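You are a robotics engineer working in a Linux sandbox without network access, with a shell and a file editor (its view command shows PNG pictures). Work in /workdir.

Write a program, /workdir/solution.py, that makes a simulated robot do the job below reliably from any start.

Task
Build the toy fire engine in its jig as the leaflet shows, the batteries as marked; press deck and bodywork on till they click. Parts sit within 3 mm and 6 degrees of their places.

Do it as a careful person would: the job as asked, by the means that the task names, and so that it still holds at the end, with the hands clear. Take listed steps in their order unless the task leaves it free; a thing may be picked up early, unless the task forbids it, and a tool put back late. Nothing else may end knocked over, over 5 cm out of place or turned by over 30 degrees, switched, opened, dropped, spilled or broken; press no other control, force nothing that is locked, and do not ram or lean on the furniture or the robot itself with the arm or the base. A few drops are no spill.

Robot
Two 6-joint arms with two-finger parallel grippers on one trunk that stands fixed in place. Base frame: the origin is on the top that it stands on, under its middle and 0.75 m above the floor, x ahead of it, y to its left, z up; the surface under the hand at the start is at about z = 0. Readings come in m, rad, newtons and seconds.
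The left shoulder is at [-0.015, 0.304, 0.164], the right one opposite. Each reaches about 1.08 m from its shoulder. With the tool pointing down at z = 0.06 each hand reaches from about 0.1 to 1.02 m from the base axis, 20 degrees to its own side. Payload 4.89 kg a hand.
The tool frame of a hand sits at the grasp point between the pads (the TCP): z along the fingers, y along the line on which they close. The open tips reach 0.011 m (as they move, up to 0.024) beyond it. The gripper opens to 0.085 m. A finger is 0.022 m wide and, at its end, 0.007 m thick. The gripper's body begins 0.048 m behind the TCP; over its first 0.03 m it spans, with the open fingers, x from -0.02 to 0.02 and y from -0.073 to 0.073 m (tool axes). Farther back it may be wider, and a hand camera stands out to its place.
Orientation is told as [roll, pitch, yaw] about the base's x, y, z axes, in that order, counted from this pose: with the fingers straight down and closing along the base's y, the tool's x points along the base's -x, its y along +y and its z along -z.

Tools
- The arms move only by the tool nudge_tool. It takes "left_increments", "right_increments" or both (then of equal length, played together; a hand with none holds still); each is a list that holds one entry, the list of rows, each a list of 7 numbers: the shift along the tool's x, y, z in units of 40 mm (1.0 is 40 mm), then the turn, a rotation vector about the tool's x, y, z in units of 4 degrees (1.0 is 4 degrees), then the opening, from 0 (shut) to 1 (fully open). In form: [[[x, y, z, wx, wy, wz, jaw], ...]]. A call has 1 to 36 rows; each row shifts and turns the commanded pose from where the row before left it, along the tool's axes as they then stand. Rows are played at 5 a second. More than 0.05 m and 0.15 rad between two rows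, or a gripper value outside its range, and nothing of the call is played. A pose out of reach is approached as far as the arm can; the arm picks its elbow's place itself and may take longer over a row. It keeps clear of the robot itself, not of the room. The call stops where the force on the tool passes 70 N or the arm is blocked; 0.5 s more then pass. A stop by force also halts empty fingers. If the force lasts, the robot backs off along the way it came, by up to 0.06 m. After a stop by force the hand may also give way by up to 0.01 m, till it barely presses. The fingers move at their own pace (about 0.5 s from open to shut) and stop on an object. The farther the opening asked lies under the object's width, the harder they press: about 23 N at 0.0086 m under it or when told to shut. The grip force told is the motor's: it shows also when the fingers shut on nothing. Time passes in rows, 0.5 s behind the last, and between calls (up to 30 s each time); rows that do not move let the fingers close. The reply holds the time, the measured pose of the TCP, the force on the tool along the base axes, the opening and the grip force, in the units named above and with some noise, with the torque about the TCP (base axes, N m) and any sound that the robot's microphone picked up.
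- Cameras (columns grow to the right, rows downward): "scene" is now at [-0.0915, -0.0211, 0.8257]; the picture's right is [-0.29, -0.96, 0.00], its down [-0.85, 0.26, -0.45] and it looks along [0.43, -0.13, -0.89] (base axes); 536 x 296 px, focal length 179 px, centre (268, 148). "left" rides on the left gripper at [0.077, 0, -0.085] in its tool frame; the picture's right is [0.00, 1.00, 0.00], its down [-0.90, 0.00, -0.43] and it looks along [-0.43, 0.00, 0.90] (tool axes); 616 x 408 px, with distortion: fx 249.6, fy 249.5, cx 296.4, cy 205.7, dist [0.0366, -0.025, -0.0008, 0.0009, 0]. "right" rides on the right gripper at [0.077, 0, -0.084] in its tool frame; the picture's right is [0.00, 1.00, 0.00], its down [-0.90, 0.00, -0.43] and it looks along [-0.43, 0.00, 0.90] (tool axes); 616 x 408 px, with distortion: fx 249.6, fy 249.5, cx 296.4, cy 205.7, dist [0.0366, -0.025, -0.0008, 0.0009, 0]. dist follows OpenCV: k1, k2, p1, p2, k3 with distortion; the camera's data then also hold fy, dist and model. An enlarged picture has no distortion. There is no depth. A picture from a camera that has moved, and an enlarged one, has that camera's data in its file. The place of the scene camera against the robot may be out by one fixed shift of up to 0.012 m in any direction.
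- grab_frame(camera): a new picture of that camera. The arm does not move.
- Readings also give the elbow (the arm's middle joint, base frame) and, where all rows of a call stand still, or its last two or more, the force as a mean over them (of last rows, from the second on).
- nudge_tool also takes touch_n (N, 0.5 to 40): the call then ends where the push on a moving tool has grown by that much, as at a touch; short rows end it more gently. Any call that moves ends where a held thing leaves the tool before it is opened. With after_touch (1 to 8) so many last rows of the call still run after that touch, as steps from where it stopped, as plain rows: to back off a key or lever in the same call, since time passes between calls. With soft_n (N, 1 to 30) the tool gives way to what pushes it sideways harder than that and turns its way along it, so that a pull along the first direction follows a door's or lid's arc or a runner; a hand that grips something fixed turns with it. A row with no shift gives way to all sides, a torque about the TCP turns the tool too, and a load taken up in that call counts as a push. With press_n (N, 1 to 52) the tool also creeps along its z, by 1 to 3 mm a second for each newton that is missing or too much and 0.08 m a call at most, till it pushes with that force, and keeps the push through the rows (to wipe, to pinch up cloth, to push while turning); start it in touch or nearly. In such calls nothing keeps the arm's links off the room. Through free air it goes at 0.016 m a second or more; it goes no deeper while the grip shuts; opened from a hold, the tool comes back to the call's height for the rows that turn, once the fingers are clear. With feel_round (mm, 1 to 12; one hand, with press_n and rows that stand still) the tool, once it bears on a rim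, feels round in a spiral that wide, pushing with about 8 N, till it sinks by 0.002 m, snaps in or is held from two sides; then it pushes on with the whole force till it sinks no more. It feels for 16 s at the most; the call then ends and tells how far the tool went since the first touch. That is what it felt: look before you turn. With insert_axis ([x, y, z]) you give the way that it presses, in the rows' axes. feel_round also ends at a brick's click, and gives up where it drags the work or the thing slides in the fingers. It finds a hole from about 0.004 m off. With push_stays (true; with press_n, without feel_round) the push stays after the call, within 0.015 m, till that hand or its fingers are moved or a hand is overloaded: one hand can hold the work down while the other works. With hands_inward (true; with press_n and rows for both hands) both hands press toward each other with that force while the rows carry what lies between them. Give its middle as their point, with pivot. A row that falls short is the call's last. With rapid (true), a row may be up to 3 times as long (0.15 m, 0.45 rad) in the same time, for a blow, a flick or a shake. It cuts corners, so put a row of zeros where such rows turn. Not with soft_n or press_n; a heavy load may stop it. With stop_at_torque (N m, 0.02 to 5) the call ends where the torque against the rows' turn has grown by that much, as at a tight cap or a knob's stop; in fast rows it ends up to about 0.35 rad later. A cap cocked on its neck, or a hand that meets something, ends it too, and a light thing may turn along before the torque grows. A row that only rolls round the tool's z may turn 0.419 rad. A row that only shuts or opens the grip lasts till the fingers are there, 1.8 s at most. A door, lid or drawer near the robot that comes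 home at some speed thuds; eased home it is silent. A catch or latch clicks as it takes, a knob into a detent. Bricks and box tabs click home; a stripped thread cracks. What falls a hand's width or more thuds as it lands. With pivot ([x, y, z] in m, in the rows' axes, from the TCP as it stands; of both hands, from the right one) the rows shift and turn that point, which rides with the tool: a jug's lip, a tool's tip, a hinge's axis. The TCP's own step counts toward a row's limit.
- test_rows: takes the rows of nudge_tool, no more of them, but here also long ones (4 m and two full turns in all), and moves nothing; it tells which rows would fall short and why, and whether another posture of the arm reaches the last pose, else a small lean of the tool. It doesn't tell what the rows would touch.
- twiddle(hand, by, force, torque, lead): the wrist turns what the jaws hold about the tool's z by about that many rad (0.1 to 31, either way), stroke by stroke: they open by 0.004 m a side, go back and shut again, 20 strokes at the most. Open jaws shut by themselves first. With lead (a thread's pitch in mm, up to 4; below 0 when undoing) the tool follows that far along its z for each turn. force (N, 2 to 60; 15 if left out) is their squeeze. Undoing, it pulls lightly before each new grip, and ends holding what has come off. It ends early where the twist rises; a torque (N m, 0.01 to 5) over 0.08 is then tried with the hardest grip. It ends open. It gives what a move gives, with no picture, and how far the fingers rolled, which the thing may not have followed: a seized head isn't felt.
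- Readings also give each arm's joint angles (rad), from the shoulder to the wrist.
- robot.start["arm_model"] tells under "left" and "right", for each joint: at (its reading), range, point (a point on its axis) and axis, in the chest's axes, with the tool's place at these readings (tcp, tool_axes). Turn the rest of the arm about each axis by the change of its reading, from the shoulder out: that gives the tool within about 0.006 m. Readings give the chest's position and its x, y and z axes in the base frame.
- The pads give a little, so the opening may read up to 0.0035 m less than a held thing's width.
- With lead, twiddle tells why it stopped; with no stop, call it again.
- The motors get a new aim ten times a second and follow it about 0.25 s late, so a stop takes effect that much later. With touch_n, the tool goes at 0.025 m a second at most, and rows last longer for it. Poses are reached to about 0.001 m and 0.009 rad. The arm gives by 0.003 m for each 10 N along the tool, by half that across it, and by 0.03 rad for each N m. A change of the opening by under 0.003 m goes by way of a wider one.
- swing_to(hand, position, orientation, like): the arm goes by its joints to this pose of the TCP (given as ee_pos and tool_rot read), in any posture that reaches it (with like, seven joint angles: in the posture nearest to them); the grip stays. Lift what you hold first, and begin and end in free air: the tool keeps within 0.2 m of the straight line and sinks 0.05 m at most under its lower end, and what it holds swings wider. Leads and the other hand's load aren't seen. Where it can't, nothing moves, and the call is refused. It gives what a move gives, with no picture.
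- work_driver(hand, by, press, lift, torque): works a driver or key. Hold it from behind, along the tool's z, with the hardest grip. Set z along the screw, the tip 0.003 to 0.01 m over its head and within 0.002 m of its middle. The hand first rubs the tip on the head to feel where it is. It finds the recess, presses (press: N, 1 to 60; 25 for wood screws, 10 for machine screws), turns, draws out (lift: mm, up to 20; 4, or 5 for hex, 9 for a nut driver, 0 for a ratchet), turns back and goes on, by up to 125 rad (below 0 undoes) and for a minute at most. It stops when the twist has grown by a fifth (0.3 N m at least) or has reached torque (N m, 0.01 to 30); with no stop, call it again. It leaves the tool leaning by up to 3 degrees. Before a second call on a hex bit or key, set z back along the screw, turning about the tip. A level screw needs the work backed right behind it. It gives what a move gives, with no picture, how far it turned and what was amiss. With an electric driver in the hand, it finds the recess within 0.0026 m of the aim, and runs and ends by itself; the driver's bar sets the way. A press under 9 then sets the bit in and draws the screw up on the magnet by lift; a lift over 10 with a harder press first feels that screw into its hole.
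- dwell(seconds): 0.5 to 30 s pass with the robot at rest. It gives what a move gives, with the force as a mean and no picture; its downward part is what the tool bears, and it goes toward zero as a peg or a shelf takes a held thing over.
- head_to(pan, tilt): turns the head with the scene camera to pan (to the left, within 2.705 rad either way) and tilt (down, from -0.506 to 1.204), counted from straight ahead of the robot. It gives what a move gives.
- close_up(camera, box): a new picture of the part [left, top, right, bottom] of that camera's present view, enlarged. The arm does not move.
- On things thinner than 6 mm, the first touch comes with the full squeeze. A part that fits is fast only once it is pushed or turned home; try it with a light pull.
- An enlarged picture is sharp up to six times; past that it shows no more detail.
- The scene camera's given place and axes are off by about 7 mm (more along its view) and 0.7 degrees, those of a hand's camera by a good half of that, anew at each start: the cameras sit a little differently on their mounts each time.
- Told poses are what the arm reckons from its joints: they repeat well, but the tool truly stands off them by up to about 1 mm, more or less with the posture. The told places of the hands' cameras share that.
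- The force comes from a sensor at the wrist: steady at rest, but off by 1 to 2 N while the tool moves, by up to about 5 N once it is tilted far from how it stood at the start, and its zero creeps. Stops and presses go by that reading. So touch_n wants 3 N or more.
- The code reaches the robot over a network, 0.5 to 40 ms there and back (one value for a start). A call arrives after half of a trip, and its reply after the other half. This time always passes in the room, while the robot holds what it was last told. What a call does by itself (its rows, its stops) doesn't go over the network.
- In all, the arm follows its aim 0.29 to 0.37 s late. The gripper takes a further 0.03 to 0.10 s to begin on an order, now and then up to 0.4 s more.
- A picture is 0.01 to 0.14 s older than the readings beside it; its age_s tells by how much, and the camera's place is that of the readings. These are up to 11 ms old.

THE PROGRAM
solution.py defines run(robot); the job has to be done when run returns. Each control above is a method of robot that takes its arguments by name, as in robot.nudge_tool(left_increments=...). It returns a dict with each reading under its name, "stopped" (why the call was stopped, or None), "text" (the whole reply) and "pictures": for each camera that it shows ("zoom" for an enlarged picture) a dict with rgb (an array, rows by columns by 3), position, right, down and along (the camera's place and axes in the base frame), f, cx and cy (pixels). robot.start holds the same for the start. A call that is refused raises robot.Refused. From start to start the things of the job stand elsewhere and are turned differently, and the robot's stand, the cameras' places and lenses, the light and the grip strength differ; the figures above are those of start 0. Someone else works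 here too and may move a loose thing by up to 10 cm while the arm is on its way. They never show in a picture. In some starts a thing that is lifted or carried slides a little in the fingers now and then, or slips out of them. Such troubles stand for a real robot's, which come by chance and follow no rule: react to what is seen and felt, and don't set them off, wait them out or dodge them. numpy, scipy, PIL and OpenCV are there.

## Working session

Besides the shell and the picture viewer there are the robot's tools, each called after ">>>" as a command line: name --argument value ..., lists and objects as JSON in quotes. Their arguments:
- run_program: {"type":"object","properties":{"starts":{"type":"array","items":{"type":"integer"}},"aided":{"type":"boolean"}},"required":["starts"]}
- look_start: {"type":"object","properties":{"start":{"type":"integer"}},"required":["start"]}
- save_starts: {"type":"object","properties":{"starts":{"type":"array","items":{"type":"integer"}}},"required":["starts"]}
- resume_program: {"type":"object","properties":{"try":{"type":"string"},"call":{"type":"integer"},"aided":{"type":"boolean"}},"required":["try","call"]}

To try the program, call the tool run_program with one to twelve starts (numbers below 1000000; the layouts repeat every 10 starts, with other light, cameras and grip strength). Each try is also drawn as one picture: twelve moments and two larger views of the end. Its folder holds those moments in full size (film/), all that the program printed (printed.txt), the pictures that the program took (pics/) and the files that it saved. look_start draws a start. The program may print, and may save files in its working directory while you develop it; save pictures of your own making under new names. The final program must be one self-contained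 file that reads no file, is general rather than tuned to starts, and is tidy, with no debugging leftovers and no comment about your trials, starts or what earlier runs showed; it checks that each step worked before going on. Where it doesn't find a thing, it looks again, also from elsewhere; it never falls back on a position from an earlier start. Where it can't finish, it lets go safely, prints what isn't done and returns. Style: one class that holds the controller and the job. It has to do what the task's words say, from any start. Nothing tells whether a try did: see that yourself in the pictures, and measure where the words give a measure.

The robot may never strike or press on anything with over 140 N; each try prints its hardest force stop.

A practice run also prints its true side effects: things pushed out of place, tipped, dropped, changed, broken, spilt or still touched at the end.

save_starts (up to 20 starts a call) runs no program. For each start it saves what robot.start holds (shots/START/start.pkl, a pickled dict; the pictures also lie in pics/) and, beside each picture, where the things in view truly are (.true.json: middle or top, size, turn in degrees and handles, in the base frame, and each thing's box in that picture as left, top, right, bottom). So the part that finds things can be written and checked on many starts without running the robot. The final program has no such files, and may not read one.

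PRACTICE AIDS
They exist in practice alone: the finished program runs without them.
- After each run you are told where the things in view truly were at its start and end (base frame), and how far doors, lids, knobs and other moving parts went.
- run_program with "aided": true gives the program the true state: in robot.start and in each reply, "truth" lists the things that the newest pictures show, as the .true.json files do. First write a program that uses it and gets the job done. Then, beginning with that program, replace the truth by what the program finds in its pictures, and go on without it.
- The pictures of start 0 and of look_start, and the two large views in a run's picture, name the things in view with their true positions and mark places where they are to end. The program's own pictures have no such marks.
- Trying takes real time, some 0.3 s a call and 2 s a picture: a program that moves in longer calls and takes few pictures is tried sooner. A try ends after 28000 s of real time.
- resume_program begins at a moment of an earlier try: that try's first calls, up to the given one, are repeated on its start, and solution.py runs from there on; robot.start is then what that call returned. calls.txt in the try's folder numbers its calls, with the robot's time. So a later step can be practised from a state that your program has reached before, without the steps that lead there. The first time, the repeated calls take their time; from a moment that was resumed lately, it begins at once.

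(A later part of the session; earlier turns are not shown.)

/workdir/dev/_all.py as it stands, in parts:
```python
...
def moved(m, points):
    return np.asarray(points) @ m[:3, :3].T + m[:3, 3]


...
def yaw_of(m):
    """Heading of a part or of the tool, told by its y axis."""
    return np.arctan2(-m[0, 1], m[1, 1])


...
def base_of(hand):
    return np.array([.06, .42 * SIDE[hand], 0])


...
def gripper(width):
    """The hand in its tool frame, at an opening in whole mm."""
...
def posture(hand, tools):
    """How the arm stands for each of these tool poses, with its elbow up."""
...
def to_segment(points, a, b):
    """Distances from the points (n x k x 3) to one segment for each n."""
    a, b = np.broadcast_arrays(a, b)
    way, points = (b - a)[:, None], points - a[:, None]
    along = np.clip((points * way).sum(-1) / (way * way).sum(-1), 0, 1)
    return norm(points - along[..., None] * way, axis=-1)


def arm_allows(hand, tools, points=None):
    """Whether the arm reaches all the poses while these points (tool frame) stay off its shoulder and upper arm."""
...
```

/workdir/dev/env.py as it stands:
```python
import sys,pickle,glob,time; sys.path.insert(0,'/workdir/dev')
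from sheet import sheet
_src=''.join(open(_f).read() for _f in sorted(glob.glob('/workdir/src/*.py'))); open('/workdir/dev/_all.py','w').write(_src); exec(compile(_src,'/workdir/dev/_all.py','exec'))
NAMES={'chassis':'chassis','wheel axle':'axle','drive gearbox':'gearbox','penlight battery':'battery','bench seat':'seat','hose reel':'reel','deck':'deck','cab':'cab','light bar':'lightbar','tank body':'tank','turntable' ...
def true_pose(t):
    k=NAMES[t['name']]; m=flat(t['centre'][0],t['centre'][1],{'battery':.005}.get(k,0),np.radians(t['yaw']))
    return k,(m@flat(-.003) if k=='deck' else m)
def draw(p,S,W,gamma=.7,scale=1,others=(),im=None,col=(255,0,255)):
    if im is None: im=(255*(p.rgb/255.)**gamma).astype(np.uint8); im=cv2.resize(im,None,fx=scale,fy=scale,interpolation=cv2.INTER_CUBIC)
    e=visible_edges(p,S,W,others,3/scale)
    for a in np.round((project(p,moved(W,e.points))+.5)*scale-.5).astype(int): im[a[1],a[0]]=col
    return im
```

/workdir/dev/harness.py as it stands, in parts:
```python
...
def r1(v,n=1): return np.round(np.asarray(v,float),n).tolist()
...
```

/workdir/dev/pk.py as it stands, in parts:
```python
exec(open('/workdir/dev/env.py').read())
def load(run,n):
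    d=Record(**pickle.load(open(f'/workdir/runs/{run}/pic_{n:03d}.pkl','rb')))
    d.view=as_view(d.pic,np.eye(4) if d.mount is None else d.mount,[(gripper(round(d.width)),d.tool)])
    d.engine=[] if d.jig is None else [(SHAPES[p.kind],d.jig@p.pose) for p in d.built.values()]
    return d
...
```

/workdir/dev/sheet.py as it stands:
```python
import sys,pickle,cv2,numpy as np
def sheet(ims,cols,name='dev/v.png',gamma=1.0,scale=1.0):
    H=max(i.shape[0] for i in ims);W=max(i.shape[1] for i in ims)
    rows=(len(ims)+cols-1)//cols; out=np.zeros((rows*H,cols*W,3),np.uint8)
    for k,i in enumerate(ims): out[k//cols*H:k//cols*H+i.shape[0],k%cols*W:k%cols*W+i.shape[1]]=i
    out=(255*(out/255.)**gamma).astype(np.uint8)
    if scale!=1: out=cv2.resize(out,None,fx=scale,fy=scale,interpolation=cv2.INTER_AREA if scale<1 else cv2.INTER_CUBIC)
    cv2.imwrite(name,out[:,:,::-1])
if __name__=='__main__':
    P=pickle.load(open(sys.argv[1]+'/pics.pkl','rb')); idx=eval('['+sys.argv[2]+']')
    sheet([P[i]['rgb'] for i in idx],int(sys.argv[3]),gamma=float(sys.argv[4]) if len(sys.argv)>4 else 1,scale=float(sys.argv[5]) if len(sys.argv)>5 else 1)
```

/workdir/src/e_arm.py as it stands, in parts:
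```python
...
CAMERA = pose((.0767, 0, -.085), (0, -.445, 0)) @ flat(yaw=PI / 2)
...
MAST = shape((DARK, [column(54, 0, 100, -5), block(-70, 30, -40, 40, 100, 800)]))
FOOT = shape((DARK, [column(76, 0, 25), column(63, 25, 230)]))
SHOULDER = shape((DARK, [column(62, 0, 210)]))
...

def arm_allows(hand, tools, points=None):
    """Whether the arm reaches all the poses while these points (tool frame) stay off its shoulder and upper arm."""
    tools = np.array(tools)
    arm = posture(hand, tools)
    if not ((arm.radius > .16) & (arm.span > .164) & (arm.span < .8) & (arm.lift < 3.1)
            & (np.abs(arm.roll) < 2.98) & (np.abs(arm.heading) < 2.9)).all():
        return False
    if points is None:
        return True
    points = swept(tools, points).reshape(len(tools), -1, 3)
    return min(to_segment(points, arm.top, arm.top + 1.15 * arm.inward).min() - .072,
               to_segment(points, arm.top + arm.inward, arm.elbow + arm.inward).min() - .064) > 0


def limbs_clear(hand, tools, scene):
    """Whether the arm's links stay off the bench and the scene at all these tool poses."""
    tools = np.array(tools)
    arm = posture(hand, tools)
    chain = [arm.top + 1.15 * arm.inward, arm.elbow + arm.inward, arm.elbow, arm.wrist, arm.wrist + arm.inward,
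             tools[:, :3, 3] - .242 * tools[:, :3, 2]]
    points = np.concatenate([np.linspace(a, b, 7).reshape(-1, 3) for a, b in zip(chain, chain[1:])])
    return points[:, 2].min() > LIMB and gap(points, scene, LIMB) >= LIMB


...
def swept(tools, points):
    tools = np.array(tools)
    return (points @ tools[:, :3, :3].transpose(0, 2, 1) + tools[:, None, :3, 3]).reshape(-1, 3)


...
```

>>> run_program --starts '[2,3]'

```text
start 2: the program ran to its end; ended at 18 s after 333 calls; force stops 0; side effects: none; picture: runs/012_start2/film.png
truly, at the start (base frame, m): chassis middle [0.112, -0.178, 0.015], turned 42.0 degrees; wheel axle middle [0.372, -0.437, 0.022], turned -143.0 degrees; wheel axle middle [0.153, -0.598, 0.022], turned 172.0 degrees; wheel axle middle [0.486, -0.217, 0.022], turned -164.0 degrees; drive gearbox middle [0.419, -0.566, 0.011], turned 105.0 degrees; penlight battery middle [0.468, -0.415, 0.012], turned -8.0 degrees; penlight battery middle [0.462, -0.461, 0.012], turned -8.0 degrees; hose reel middle [0.454, -0.314, 0.01], turned -12.0 degrees; hose reel middle [0.487, -0.838, 0.01], turned 109.0 degrees; deck middle [0.107, -0.958, 0.018], turned 85.0 degrees; cab middle [0.352, -0.983, 0.029], turned -103.0 degrees; light bar middle [0.489, -0.621, 0.008], turned 113.0 degrees; tank body middle [0.274, -0.823, 0.029], turned -123.0 degrees; turntable middle [0.353, -0.685, 0.012], turned 16.0 degrees; ladder middle [0.414, -0.833, 0.006], turned -97.0 degrees; carton of shafts middle [0.655, 0.06, 0.045], turned -93.0 degrees
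truly, at the end (base frame, m): chassis middle [0.112, -0.178, 0.015], turned 42.0 degrees; wheel axle middle [0.372, -0.437, 0.022], turned -143.0 degrees; wheel axle middle [0.486, -0.217, 0.022], turned -164.0 degrees; drive gearbox middle [0.419, -0.566, 0.011], turned 105.0 degrees; penlight battery middle [0.468, -0.415, 0.012], turned -8.0 degrees; penlight battery middle [0.462, -0.461, 0.012], turned -8.0 degrees; bench seat middle [0.483, -0.734, 0.017], turned 84.0 degrees; hose reel middle [0.454, -0.314, 0.01], turned -12.0 degrees; hose reel middle [0.487, -0.838, 0.01], turned 109.0 degrees; cab middle [0.352, -0.983, 0.029], turned -103.0 degrees; light bar middle [0.489, -0.621, 0.008], turned 113.0 degrees; tank body middle [0.274, -0.823, 0.029], turned -123.0 degrees; turntable middle [0.353, -0.685, 0.012], turned 16.0 degrees; ladder middle [0.414, -0.833, 0.006], turned -97.0 degrees; leaflet middle [0.629, -0.58, 0.133], turned -90.0 degrees; battery rest middle [0.465, -0.438, 0.004], turned -98.0 degrees
330
calls 3 t 8.9 wall 75

start 3: the program ran to its end; ended at 15 s after 333 calls; force stops 0; side effects: none; picture: runs/012_start3/film.png
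truly, at the start (base frame, m): chassis middle [0.262, 0.386, 0.015], turned -82.0 degrees; wheel axle middle [0.509, 0.48, 0.022], turned 18.0 degrees; wheel axle middle [0.041, 0.25, 0.022], turned -146.0 degrees; wheel axle middle [0.061, 0.125, 0.022], turned 77.0 degrees; drive gearbox middle [0.376, 0.102, 0.011], turned -89.0 degrees; penlight battery middle [0.463, 0.204, 0.012], turned 8.0 degrees; penlight battery middle [0.47, 0.158, 0.012], turned 8.0 degrees; bench seat middle [0.085, 0.026, 0.017], turned -8.0 degrees; hose reel middle [0.555, 0.275, 0.01], turned 172.0 degrees; hose reel middle [0.521, -0.338, 0.01], turned 98.0 degrees; deck middle [0.223, -0.346, 0.018], turned -106.0 degrees; cab middle [0.479, -0.456, 0.029], turned -49.0 degrees; light bar middle [0.29, -0.167, 0.008], turned -95.0 degrees; tank body middle [0.428, -0.225, 0.029], turned -79.0 degrees; turntable middle [0.192, -0.033, 0.012], turned -40.0 degrees; ladder middle [0.42, -0.1, 0.006], turned -169.0 degrees
truly, at the end (base frame, m): chassis middle [0.262, 0.386, 0.015], turned -82.0 degrees; wheel axle middle [0.509, 0.48, 0.022], turned 18.0 degrees; wheel axle middle [0.041, 0.25, 0.022], turned -146.0 degrees; wheel axle middle [0.061, 0.125, 0.022], turned 77.0 degrees; drive gearbox middle [0.376, 0.102, 0.011], turned -89.0 degrees; penlight battery middle [0.463, 0.204, 0.012], turned 8.0 degrees; penlight battery middle [0.47, 0.158, 0.012], turned 8.0 degrees; bench seat middle [0.085, 0.026, 0.017], turned -8.0 degrees; hose reel middle [0.555, 0.275, 0.01], turned 172.0 degrees; hose reel middle [0.521, -0.338, 0.01], turned 98.0 degrees; deck middle [0.223, -0.346, 0.018], turned -106.0 degrees; cab middle [0.479, -0.456, 0.029], turned -49.0 degrees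; light bar middle [0.29, -0.167, 0.008], turned -95.0 degrees; tank body middle [0.428, -0.225, 0.029], turned -79.0 degrees; turntable middle [0.192, -0.033, 0.012], turned -40.0 degrees; ladder middle [0.42, -0.1, 0.006], turned -169.0 degrees
330
calls 3 t 5.8 wall 72
```

```bash
cd /workdir && cat > dev/r1.py <<'E'
exec(open('/workdir/dev/env.py').read()); import re
D=[d for r in ('012_start2','012_start3') for d in pickle.load(open(f'/workdir/runs/{r}/reach.pkl','rb'))]
rows=[]
for T,w,n,rep in D:
    txt=' '.join(map(str,rep.values())); m=re.match(r'row ([\d, ]+)',txt); bad=bool(rep)
    R=[int(x) for x in re.findall(r'\d+',m.group(1))] if m else []
    arm=posture('right',T[None]); P=moved(T,gripper(w).outline)[None]; base=base_of('right')
    foot=to_segment(P,(base-(0,0,.1))[None],arm.top[None]).min()
    sh=to_segment(P,arm.top,arm.top+1.15*arm.inward).min(); ua=to_segment(P,arm.top+arm.inward,arm.elbow+arm.inward).min()
    wc=T[:3,3]-.242*T[:3,2]; W=np.concatenate([np.linspace(arm.wrist[0],arm.wrist[0]+arm.inward[0],5),np.linspace(arm.wrist[0]+arm.inward[0],wc,5)])[None]
    wu=to_segment(W,arm.top+arm.inward,arm.elbow+arm.inward).min(); ws=to_segment(W,arm.top,arm.top+1.15*arm.inward).min()
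    fa=to_segment(P,arm.elbow,arm.wrist).min()
    rows.append((bad,n in R,foot,sh,ua,wu,ws,fa,arm.span[0],arm.radius[0],arm.lift[0],arm_allows('right',[T],gripper(w).outline),txt[txt.find('(row'):][:70]))
A=np.array([r[:12] for r in rows],float); names='foot sh ua wu ws fa span rad lift'.split()
ok=A[:,0]==0; print(len(A),ok.sum(),'bad but last ok',((A[:,0]==1)&(A[:,1]==0)).sum())
for i,k in enumerate(names): print(k,'ok low',np.round(np.sort(A[ok,2+i])[:4],3),'high',A[ok,2+i].max().round(2))
print('allowed but bad',((A[:,11]==1)&(A[:,1]==1)).sum(),'refused but ok',((A[:,11]==0)&ok).sum())
for r in sorted(rows,key=lambda r:r[2]):
    if r[11] and r[1]: print(np.round(r[2:11],3),r[12][8:])
pickle.dump(A,open('/workdir/dev/r1.pkl','wb'))
E
export OMP_NUM_THREADS=1 OPENBLAS_NUM_THREADS=1; python dev/r1.py | cut -c1-150 | head -70
```

```text
660 471 bad but last ok 12
foot ok low [0.073 0.085 0.087 0.091] high 0.28
sh ok low [0.073 0.075 0.076 0.077] high 0.29
ua ok low [0.076 0.078 0.082 0.083] high 0.29
wu ok low [0.139 0.139 0.139 0.14 ] high 0.35
ws ok low [0.151 0.151 0.151 0.152] high 0.43
fa ok low [0.033 0.043 0.046 0.046] high 0.12
span ok low [0.151 0.151 0.151 0.152] high 0.43
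rad ok low [0.156 0.157 0.164 0.165] high 0.49
lift ok low [1.218 1.222 1.258 1.265] high 2.79
allowed but bad 45 refused but ok 20
[0.071 0.076 0.106 0.237 0.262 0.11  0.262 0.279 1.99 ]  the arm would meet the robot's body; short by 0.017 m and 0.0
[0.075 0.074 0.103 0.197 0.215 0.097 0.215 0.24  2.177] the arm would meet the robot's body; short by 0.005 m and 0.01
[0.077 0.077 0.109 0.234 0.259 0.063 0.259 0.282 1.982]  the arm would meet the robot's body; short by 0.009 m and 0.0
[0.077 0.077 0.152 0.178 0.193 0.077 0.193 0.186 2.587] the arm would meet the robot's body; short by 0.021 m and 0.0 
[0.086 0.072 0.106 0.263 0.295 0.089 0.296 0.227 2.359] the arm would meet the robot's body; short by 0.008 m and 0.0 
[0.088 0.131 0.139 0.204 0.223 0.076 0.223 0.307 1.53 ]  the arm would meet the robot's body; short by 0.015 m and 0.0
[0.09  0.072 0.105 0.257 0.287 0.119 0.287 0.191 2.544]  the arm would meet the robot's body; short by 0.015 m and 0.0
[0.095 0.095 0.106 0.21  0.23  0.108 0.23  0.293 1.725]  the arm would meet the robot's body; short by 0.008 m and 0.0
[0.098 0.09  0.105 0.198 0.216 0.11  0.216 0.22  2.37 ]  the arm would meet the robot's body; short by 0.005 m and 0.0
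[0.11  0.111 0.152 0.193 0.211 0.046 0.211 0.281 1.878] the arm would meet the robot's body; short by 0.053 m and 0.24
[0.111 0.104 0.107 0.232 0.256 0.122 0.256 0.289 1.935] joint 6 at its end (1 is at the shoulder); short by 0.013 m an
[0.111 0.081 0.081 0.171 0.186 0.124 0.186 0.203 2.455] the arm would meet the robot's body; short by 0.008 m and 0.0 
[0.121 0.142 0.165 0.181 0.197 0.056 0.197 0.297 1.55 ] the arm would meet the robot's body; short by 0.014 m and 0.07
[0.121 0.087 0.089 0.184 0.2   0.121 0.2   0.257 2.042]  the arm would meet the robot's body; short by 0.004 m and 0.0
[0.121 0.081 0.084 0.221 0.243 0.106 0.243 0.223 2.368] the arm would meet the robot's body; short by 0.014 m and 0.0 
[0.125 0.075 0.079 0.23  0.254 0.124 0.254 0.228 2.339] the arm would meet the robot's body; short by 0.027 m and 0.0 
[0.131 0.079 0.079 0.205 0.225 0.124 0.225 0.245 2.217] the arm would meet the robot's body; short by 0.014 m and 0.0 
[0.133 0.078 0.079 0.241 0.268 0.122 0.268 0.256 2.185] the arm would meet the robot's body; short by 0.014 m and 0.0 
[0.133 0.077 0.078 0.17  0.185 0.123 0.185 0.201 2.467]  the arm would meet the robot's body; short by 0.012 m and 0.0
[0.137 0.086 0.087 0.203 0.222 0.122 0.222 0.239 2.247] the arm would meet the robot's body; short by 0.019 m and 0.0 
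[0.138 0.073 0.073 0.274 0.309 0.123 0.309 0.227 2.371] the arm would meet the robot's body; short by 0.012 m and 0.0 
[0.142 0.088 0.088 0.237 0.263 0.12  0.263 0.3   1.814] the arm would meet the robot's body; short by 0.031 m and 0.0 
[0.146 0.088 0.09  0.182 0.198 0.123 0.198 0.217 2.371]  the arm would meet the robot's body; short by 0.005 m and 0.0
[0.146 0.075 0.076 0.209 0.229 0.119 0.229 0.257 2.067] the arm would meet the robot's body; short by 0.028 m and 0.0 
[0.146 0.088 0.088 0.25  0.279 0.123 0.279 0.18  2.612]  the arm would meet the robot's body; short by 0.012 m and 0.0
[0.147 0.119 0.119 0.231 0.255 0.122 0.255 0.316 1.739] the arm would meet the robot's body; short by 0.009 m and 0.01
[0.148 0.115 0.115 0.239 0.265 0.123 0.265 0.253 2.226] joint 6 at its end (1 is at the shoulder); short by 0.005 m an
[0.15  0.137 0.143 0.225 0.248 0.089 0.248 0.294 1.961] the arm would meet the robot's body; short by 0.019 m and 0.0 
[0.155 0.094 0.096 0.251 0.279 0.124 0.279 0.185 2.585] the arm would meet the robot's body; short by 0.01 m and 0.0 r
[0.156 0.098 0.098 0.214 0.235 0.123 0.235 0.261 2.141] the arm would meet the robot's body; short by 0.037 m and 0.0 
[0.167 0.136 0.136 0.233 0.257 0.121 0.257 0.297 1.982] the arm would meet the robot's body; short by 0.031 m and 0.03
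[0.168 0.092 0.096 0.203 0.222 0.123 0.222 0.194 2.544]  the arm would meet the robot's body; short by 0.005 m and 0.0
[0.182 0.083 0.094 0.269 0.303 0.117 0.304 0.235 2.32 ] the arm would meet the robot's body; short by 0.004 m and 0.0 
[0.194 0.187 0.189 0.276 0.313 0.103 0.313 0.339 1.863] the arm would meet the robot's body; short by 0.05 m and 0.122
[0.196 0.174 0.174 0.209 0.228 0.119 0.228 0.303 1.849] the arm would meet the robot's body; short by 0.013 m and 0.01
[0.196 0.193 0.21  0.23  0.254 0.099 0.254 0.311 1.906] the arm would meet the robot's body; short by 0.012 m and 0.01
[0.196 0.193 0.215 0.317 0.371 0.111 0.371 0.366 1.84 ] the arm would meet the robot's body; short by 0.098 m and 0.12
[0.207 0.174 0.174 0.187 0.204 0.123 0.204 0.271 1.999] joint 6 at its end (1 is at the shoulder); short by 0.006 m an
[0.213 0.174 0.175 0.218 0.24  0.123 0.24  0.24  2.286] joint 6 at its end (1 is at the shoulder); short by 0.032 m an
[0.227 0.257 0.261 0.302 0.349 0.111 0.349 0.432 1.293] the arm would meet the robot's body; short by 0.007 m and 0.01
[0.228 0.213 0.22  0.282 0.321 0.121 0.321 0.34  1.898] the arm would meet the robot's body; short by 0.018 m and 0.0 
[0.233 0.215 0.216 0.28  0.318 0.123 0.318 0.402 1.454] the arm would meet the robot's body; short by 0.035 m and 0.0 
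[0.245 0.242 0.255 0.298 0.344 0.109 0.344 0.351 1.907] the arm would meet the robot's body; short by 0.027 m and 0.01
[0.248 0.241 0.244 0.254 0.283 0.122 0.283 0.356 1.697]  the arm would meet the robot's body; short by 0.04 m and 0.0 
[0.248 0.213 0.213 0.213 0.234 0.121 0.234 0.27  2.097] the arm would meet the robot's body; short by 0.024 m and 0.03
```

```bash
cd /workdir && cat > dev/r2.py <<'E'
exec(open('/workdir/dev/env.py').read()); import re
D=[d for r in ('012_start2','012_start3') for d in pickle.load(open(f'/workdir/runs/{r}/reach.pkl','rb'))]
X=[];Y=[];Z=[]
for T,w,n,rep in D:
    txt=' '.join(map(str,rep.values())); m=re.match(r'row ([\d, ]+)',txt); R=[int(x) for x in re.findall(r'\d+',m.group(1))] if m else []
    if rep and (n not in R or 'joint 6' in txt[:90]): continue
    arm=posture('right',T[None]); O=gripper(w).outline; base=base_of('right'); wc=T[:3,3]-.242*T[:3,2]
    parts=dict(fing=O[(O[:,2]>-.05)],link=O[(O[:,2]<=-.05)&(O[:,2]>-.096)&(O[:,0]<.03)],axis=np.outer(np.linspace(-.1,-.28,6),(0,0,1)),cam=np.array([[.077,0,-.1]]))
    parts={k:moved(T,v)[None] for k,v in parts.items()}
    parts['wrist']=np.concatenate([np.linspace(arm.wrist[0],arm.wrist[0]+arm.inward[0],5),np.linspace(arm.wrist[0]+arm.inward[0],wc,5)])[None]
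    parts['arm']=np.concatenate([np.linspace(arm.top+arm.inward[0],arm.elbow[0]+arm.inward[0],9),np.linspace(arm.elbow[0],arm.wrist[0],9)])[None]
    segs=dict(foot=((base-(0,0,.1))[None],arm.top[None]),sh=(arm.top,arm.top+arm.inward),ua=(arm.top+arm.inward,arm.elbow+arm.inward),fa=(arm.elbow,arm.wrist),mast=(np.array([[-.02,0,0]]),np.array([[-.02,0,.8]])))
    f={f'{p}-{s}':to_segment(P,*S).min() for p,P in parts.items() for s,S in segs.items() if p!='arm' or s=='mast'}
    X.append(list(f.values())); Y.append(bool(rep)); Z.append((np.round(T[:3,3]-base,3),np.round(T[:3,2],2),txt[txt.find('short by'):][:40]))
X=np.array(X);Y=np.array(Y); names=list(f); low=np.sort(X[~Y],0); thr=low[0]
left=Y.copy(); print(len(Y),Y.sum())
while left.any():
    gain=((X<thr)&left[:,None]).sum(0); k=gain.argmax()
    if not gain[k]: break
    print(names[k],np.round(low[:4,k],3),gain[k]); left&=~(X[:,k]<thr[k])
print('unexplained',left.sum())
for i in np.flatnonzero(left):
    k=np.argsort(X[i]-thr); k=[j for j in k if names[j] not in('wrist-fa','axis-fa')][:3]; print(Z[i],[(names[j],round(X[i,j],3)) for j in k])
E
python dev/r2.py | cut -c1-210 | sed 's/np.float64//g; s/array//g' | head -50
```

```text
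637 166
fing-sh [0.077 0.078 0.083 0.085] 99
cam-sh [0.102 0.105 0.108 0.111] 19
link-ua [0.089 0.089 0.09  0.091] 10
cam-mast [0.135 0.149 0.149 0.154] 6
fing-ua [0.089 0.089 0.089 0.093] 3
link-foot [0.086 0.098 0.099 0.114] 3
link-mast [0.093 0.096 0.097 0.104] 2
cam-foot [0.138 0.138 0.138 0.142] 2
wrist-foot [0.151 0.151 0.151 0.152] 2
wrist-mast [0.103 0.105 0.109 0.117] 1
arm-mast [0.089 0.093 0.1   0.104] 1
unexplained 18
(([ 0.197, -0.128,  0.2  ]), ([ 0.37,  0.34, -0.87]), 'short by 0.004 m and 0.0 rad; no clear p') [('fing-ua', (0.094)), ('fing-sh', (0.094)), ('link-ua', (0.114))]
(([-0.003,  0.194,  0.06 ]), ([-0.49, -0.41, -0.77]), 'short by 0.009 m and 0.017 rad; another ') [('cam-sh', (0.138)), ('cam-ua', (0.138)), ('axis-ua', (0.197))]
(([ 0.172, -0.089,  0.14 ]), ([-0.,  0., -1.]), 'short by 0.005 m and 0.0 rad; no clear p') [('arm-mast', (0.094)), ('fing-ua', (0.096)), ('link-ua', (0.097))]
(([-0.018,  0.157,  0.025]), ([ 0.71, -0.3 , -0.64]), 'short by 0.014 m and 0.07 rad; another p') [('cam-fa', (0.09)), ('cam-foot', (0.173)), ('wrist-ua', (0.181))]
(([0.035, 0.253, 0.06 ]), ([ 0.68,  0.01, -0.73]), 'short by 0.072 m and 0.087 rad; another ') [('cam-mast', (0.144)), ('wrist-ua', (0.151)), ('wrist-foot', (0.164))]
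(([ 0.065, -0.2  ,  0.06 ]), ([-0.,  0., -1.]), 'short by 0.005 m and 0.0 rad; no clear p') [('wrist-ua', (0.139)), ('wrist-sh', (0.151)), ('wrist-foot', (0.151))]
(([-0.022,  0.202,  0.1  ]), ([-0.18, -0.24, -0.96]), 'short by 0.037 m and 0.0 rad; another po') [('fing-ua', (0.098)), ('link-ua', (0.101)), ('link-sh', (0.1))]
(([ 0.019, -0.162,  0.14 ]), ([-0.59, -0.25, -0.77]), 'short by 0.008 m and 0.0 rad; no clear p') [('wrist-ua', (0.141)), ('wrist-foot', (0.153)), ('wrist-sh', (0.153))]
(([-0.015,  0.236,  0.06 ]), ([ 0.17,  0.03, -0.98]), 'short by 0.048 m and 0.017 rad; another ') [('wrist-ua', (0.144)), ('wrist-sh', (0.156)), ('wrist-foot', (0.156))]
(([ 0.134, -0.043,  0.14 ]), ([-0.33, -0.37, -0.87]), 'short by 0.005 m and 0.0 rad; no clear p') [('link-sh', (0.09)), ('fing-sh', (0.09)), ('link-foot', (0.102))]
(([0.023, 0.166, 0.1  ]), ([ 0.7 , -0.3 , -0.64]), 'short by 0.053 m and 0.244 rad; another ') [('cam-fa', (0.082)), ('link-foot', (0.115)), ('link-sh', (0.114))]
(([0.107, 0.063, 0.025]), ([-0.44, -0.65, -0.61]), 'short by 0.015 m and 0.0 rad; no clear p') [('fing-foot', (0.088)), ('cam-foot', (0.161)), ('cam-fa', (0.115))]
(([0.106, 0.195, 0.1  ]), ([-0.13,  0.11, -0.98]), 'short by 0.005 m and 0.0 rad; no clear p') [('link-ua', (0.09)), ('link-sh', (0.088)), ('fing-ua', (0.1))]
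(([0.002, 0.186, 0.1  ]), ([ 0.27, -0.42, -0.87]), 'short by 0.019 m and 0.0 rad; another po') [('wrist-mast', (0.134)), ('axis-mast', (0.117)), ('cam-foot', (0.183))]
(([0.044, 0.248, 0.14 ]), ([ 0.62, -0.18, -0.77]), 'short by 0.012 m and 0.017 rad; another ') [('cam-mast', (0.137)), ('link-mast', (0.115)), ('wrist-mast', (0.13))]
(([0.005, 0.134, 0.025]), ([ 0.49, -0.41, -0.77]), 'short by 0.07 m and 0.122 rad; no clear ') [('wrist-ua', (0.148)), ('wrist-sh', (0.16)), ('wrist-foot', (0.16))]
(([-0.018,  0.214,  0.1  ]), ([ 0.05, -0.34, -0.94]), 'short by 0.031 m and 0.035 rad; another ') [('link-mast', (0.12)), ('fing-mast', (0.13)), ('wrist-mast', (0.134))]
(([ 0.159, -0.134,  0.1  ]), ([-0.05, -0.17, -0.98]), 'short by 0.004 m and 0.0 rad; no clear p') [('cam-sh', (0.104)), ('cam-ua', (0.104)), ('arm-mast', (0.102))]
```

```bash
cd /workdir && python - <<'E'
def sub(f,a,b):
    s=open(f).read(); assert s.count(a)==1,(f,a,s.count(a)); open(f,'w').write(s.replace(a,b))
f='src/e_arm.py'
s=open(f).read()
i=s.index('def arm_allows('); j=s.index('def limbs_clear(')
s=s[:i]+'''def arm_allows(hand, tools, width=None, load=None):
    """Whether the arm reaches all the poses and stays off the robot itself, with the hand so far open (mm) and
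    with these points (tool frame) as its load."""
    tools = np.array(tools)
    arm = posture(hand, tools)
    if not ((arm.radius > .16) & (arm.span > .164) & (arm.span < .8) & (arm.lift < 3.1)
            & (np.abs(arm.roll) < 2.98) & (np.abs(arm.heading) < 2.9)).all():
        return False
    if width is None:
        return True
    shoulder, points = arm.top + arm.inward, gripper(round(width)).outline[::7]
    own, mast = [(base_of(hand)[None], arm.top), (arm.top, shoulder), (shoulder, arm.elbow + arm.inward)], MAST_AXIS
    tests = [(points, .09, own), (points, .1, [mast]), (CAMERA[None, :3, 3], .1, [(arm.elbow, arm.wrist)]),
             *([] if load is None else [(load[::3], .074, own)])]
    return all(to_segment(swept(tools, points).reshape(len(tools), -1, 3), *link).min() > room
               for points, room, links in tests for link in links)


'''+s[j:]
s=s.replace('''FOOT = shape''','''MAST_AXIS = np.array([[(-.02, 0, 0)], [(-.02, 0, .8)]])
FOOT = shape''')
open(f,'w').write(s)
E
cat > dev/r3.py <<'E'
exec(open('/workdir/dev/env.py').read()); import re,collections
D=[d for r in ('012_start2','012_start3') for d in pickle.load(open(f'/workdir/runs/{r}/reach.pkl','rb'))]
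C=collections.Counter(); t0=time.time()
for T,w,n,rep in D:
    txt=' '.join(map(str,rep.values())); m=re.match(r'row ([\d, ]+)',txt); R=[int(x) for x in re.findall(r'\d+',m.group(1))] if m else []
    if rep and (n not in R or 'joint 6' in txt[:90]): continue
    a=arm_allows('right',[T],w); C[('bad' if rep else 'ok',a)]+=1
    if a and rep: print(np.round(T[:3,3]-base_of('right'),3),np.round(T[:3,2],2),round(np.degrees(yaw_of(T))),w,txt[txt.find('short by'):][:60])
print(C,time.time()-t0,len(gripper(50).outline))
E
python dev/r3.py
```

```text
[ 0.197 -0.128  0.2  ] [ 0.37  0.34 -0.87] 42 40 short by 0.004 m and 0.0 rad; no clear posture reaches the l
[-0.003  0.194  0.06 ] [-0.49 -0.41 -0.77] 40 85 short by 0.009 m and 0.017 rad; another posture of the arm r
[ 0.172 -0.089  0.14 ] [-0.  0. -1.] 153 40 short by 0.005 m and 0.0 rad; no clear posture reaches the l
[-0.018  0.157  0.025] [ 0.71 -0.3  -0.64] 157 40 short by 0.014 m and 0.07 rad; another posture of the arm re
[0.004 0.109 0.06 ] [-0.15 -0.75 -0.64] 79 85 short by 0.008 m and 0.0 rad; no clear posture reaches the l
[-0.022  0.202  0.1  ] [-0.18 -0.24 -0.96] 143 72 short by 0.037 m and 0.0 rad; another posture of the arm rea
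[ 0.043 -0.145  0.06 ] [-0.06  0.44 -0.9 ] 134 72 short by 0.004 m and 0.0 rad; no clear posture reaches the l
[ 0.173 -0.066  0.2  ] [ 0. -0. -1.] -28 72 short by 0.01 m and 0.0 rad; no clear posture reaches the la
[ 0.134 -0.043  0.14 ] [-0.33 -0.37 -0.87] -132 40 short by 0.005 m and 0.0 rad; no clear posture reaches the l
[0.107 0.063 0.025] [-0.44 -0.65 -0.61] 64 40 short by 0.015 m and 0.0 rad; no clear posture reaches the l
Counter({('ok', True): 417, ('bad', False): 156, ('ok', False): 54, ('bad', True): 10}) 0.25760769844055176 1636
```

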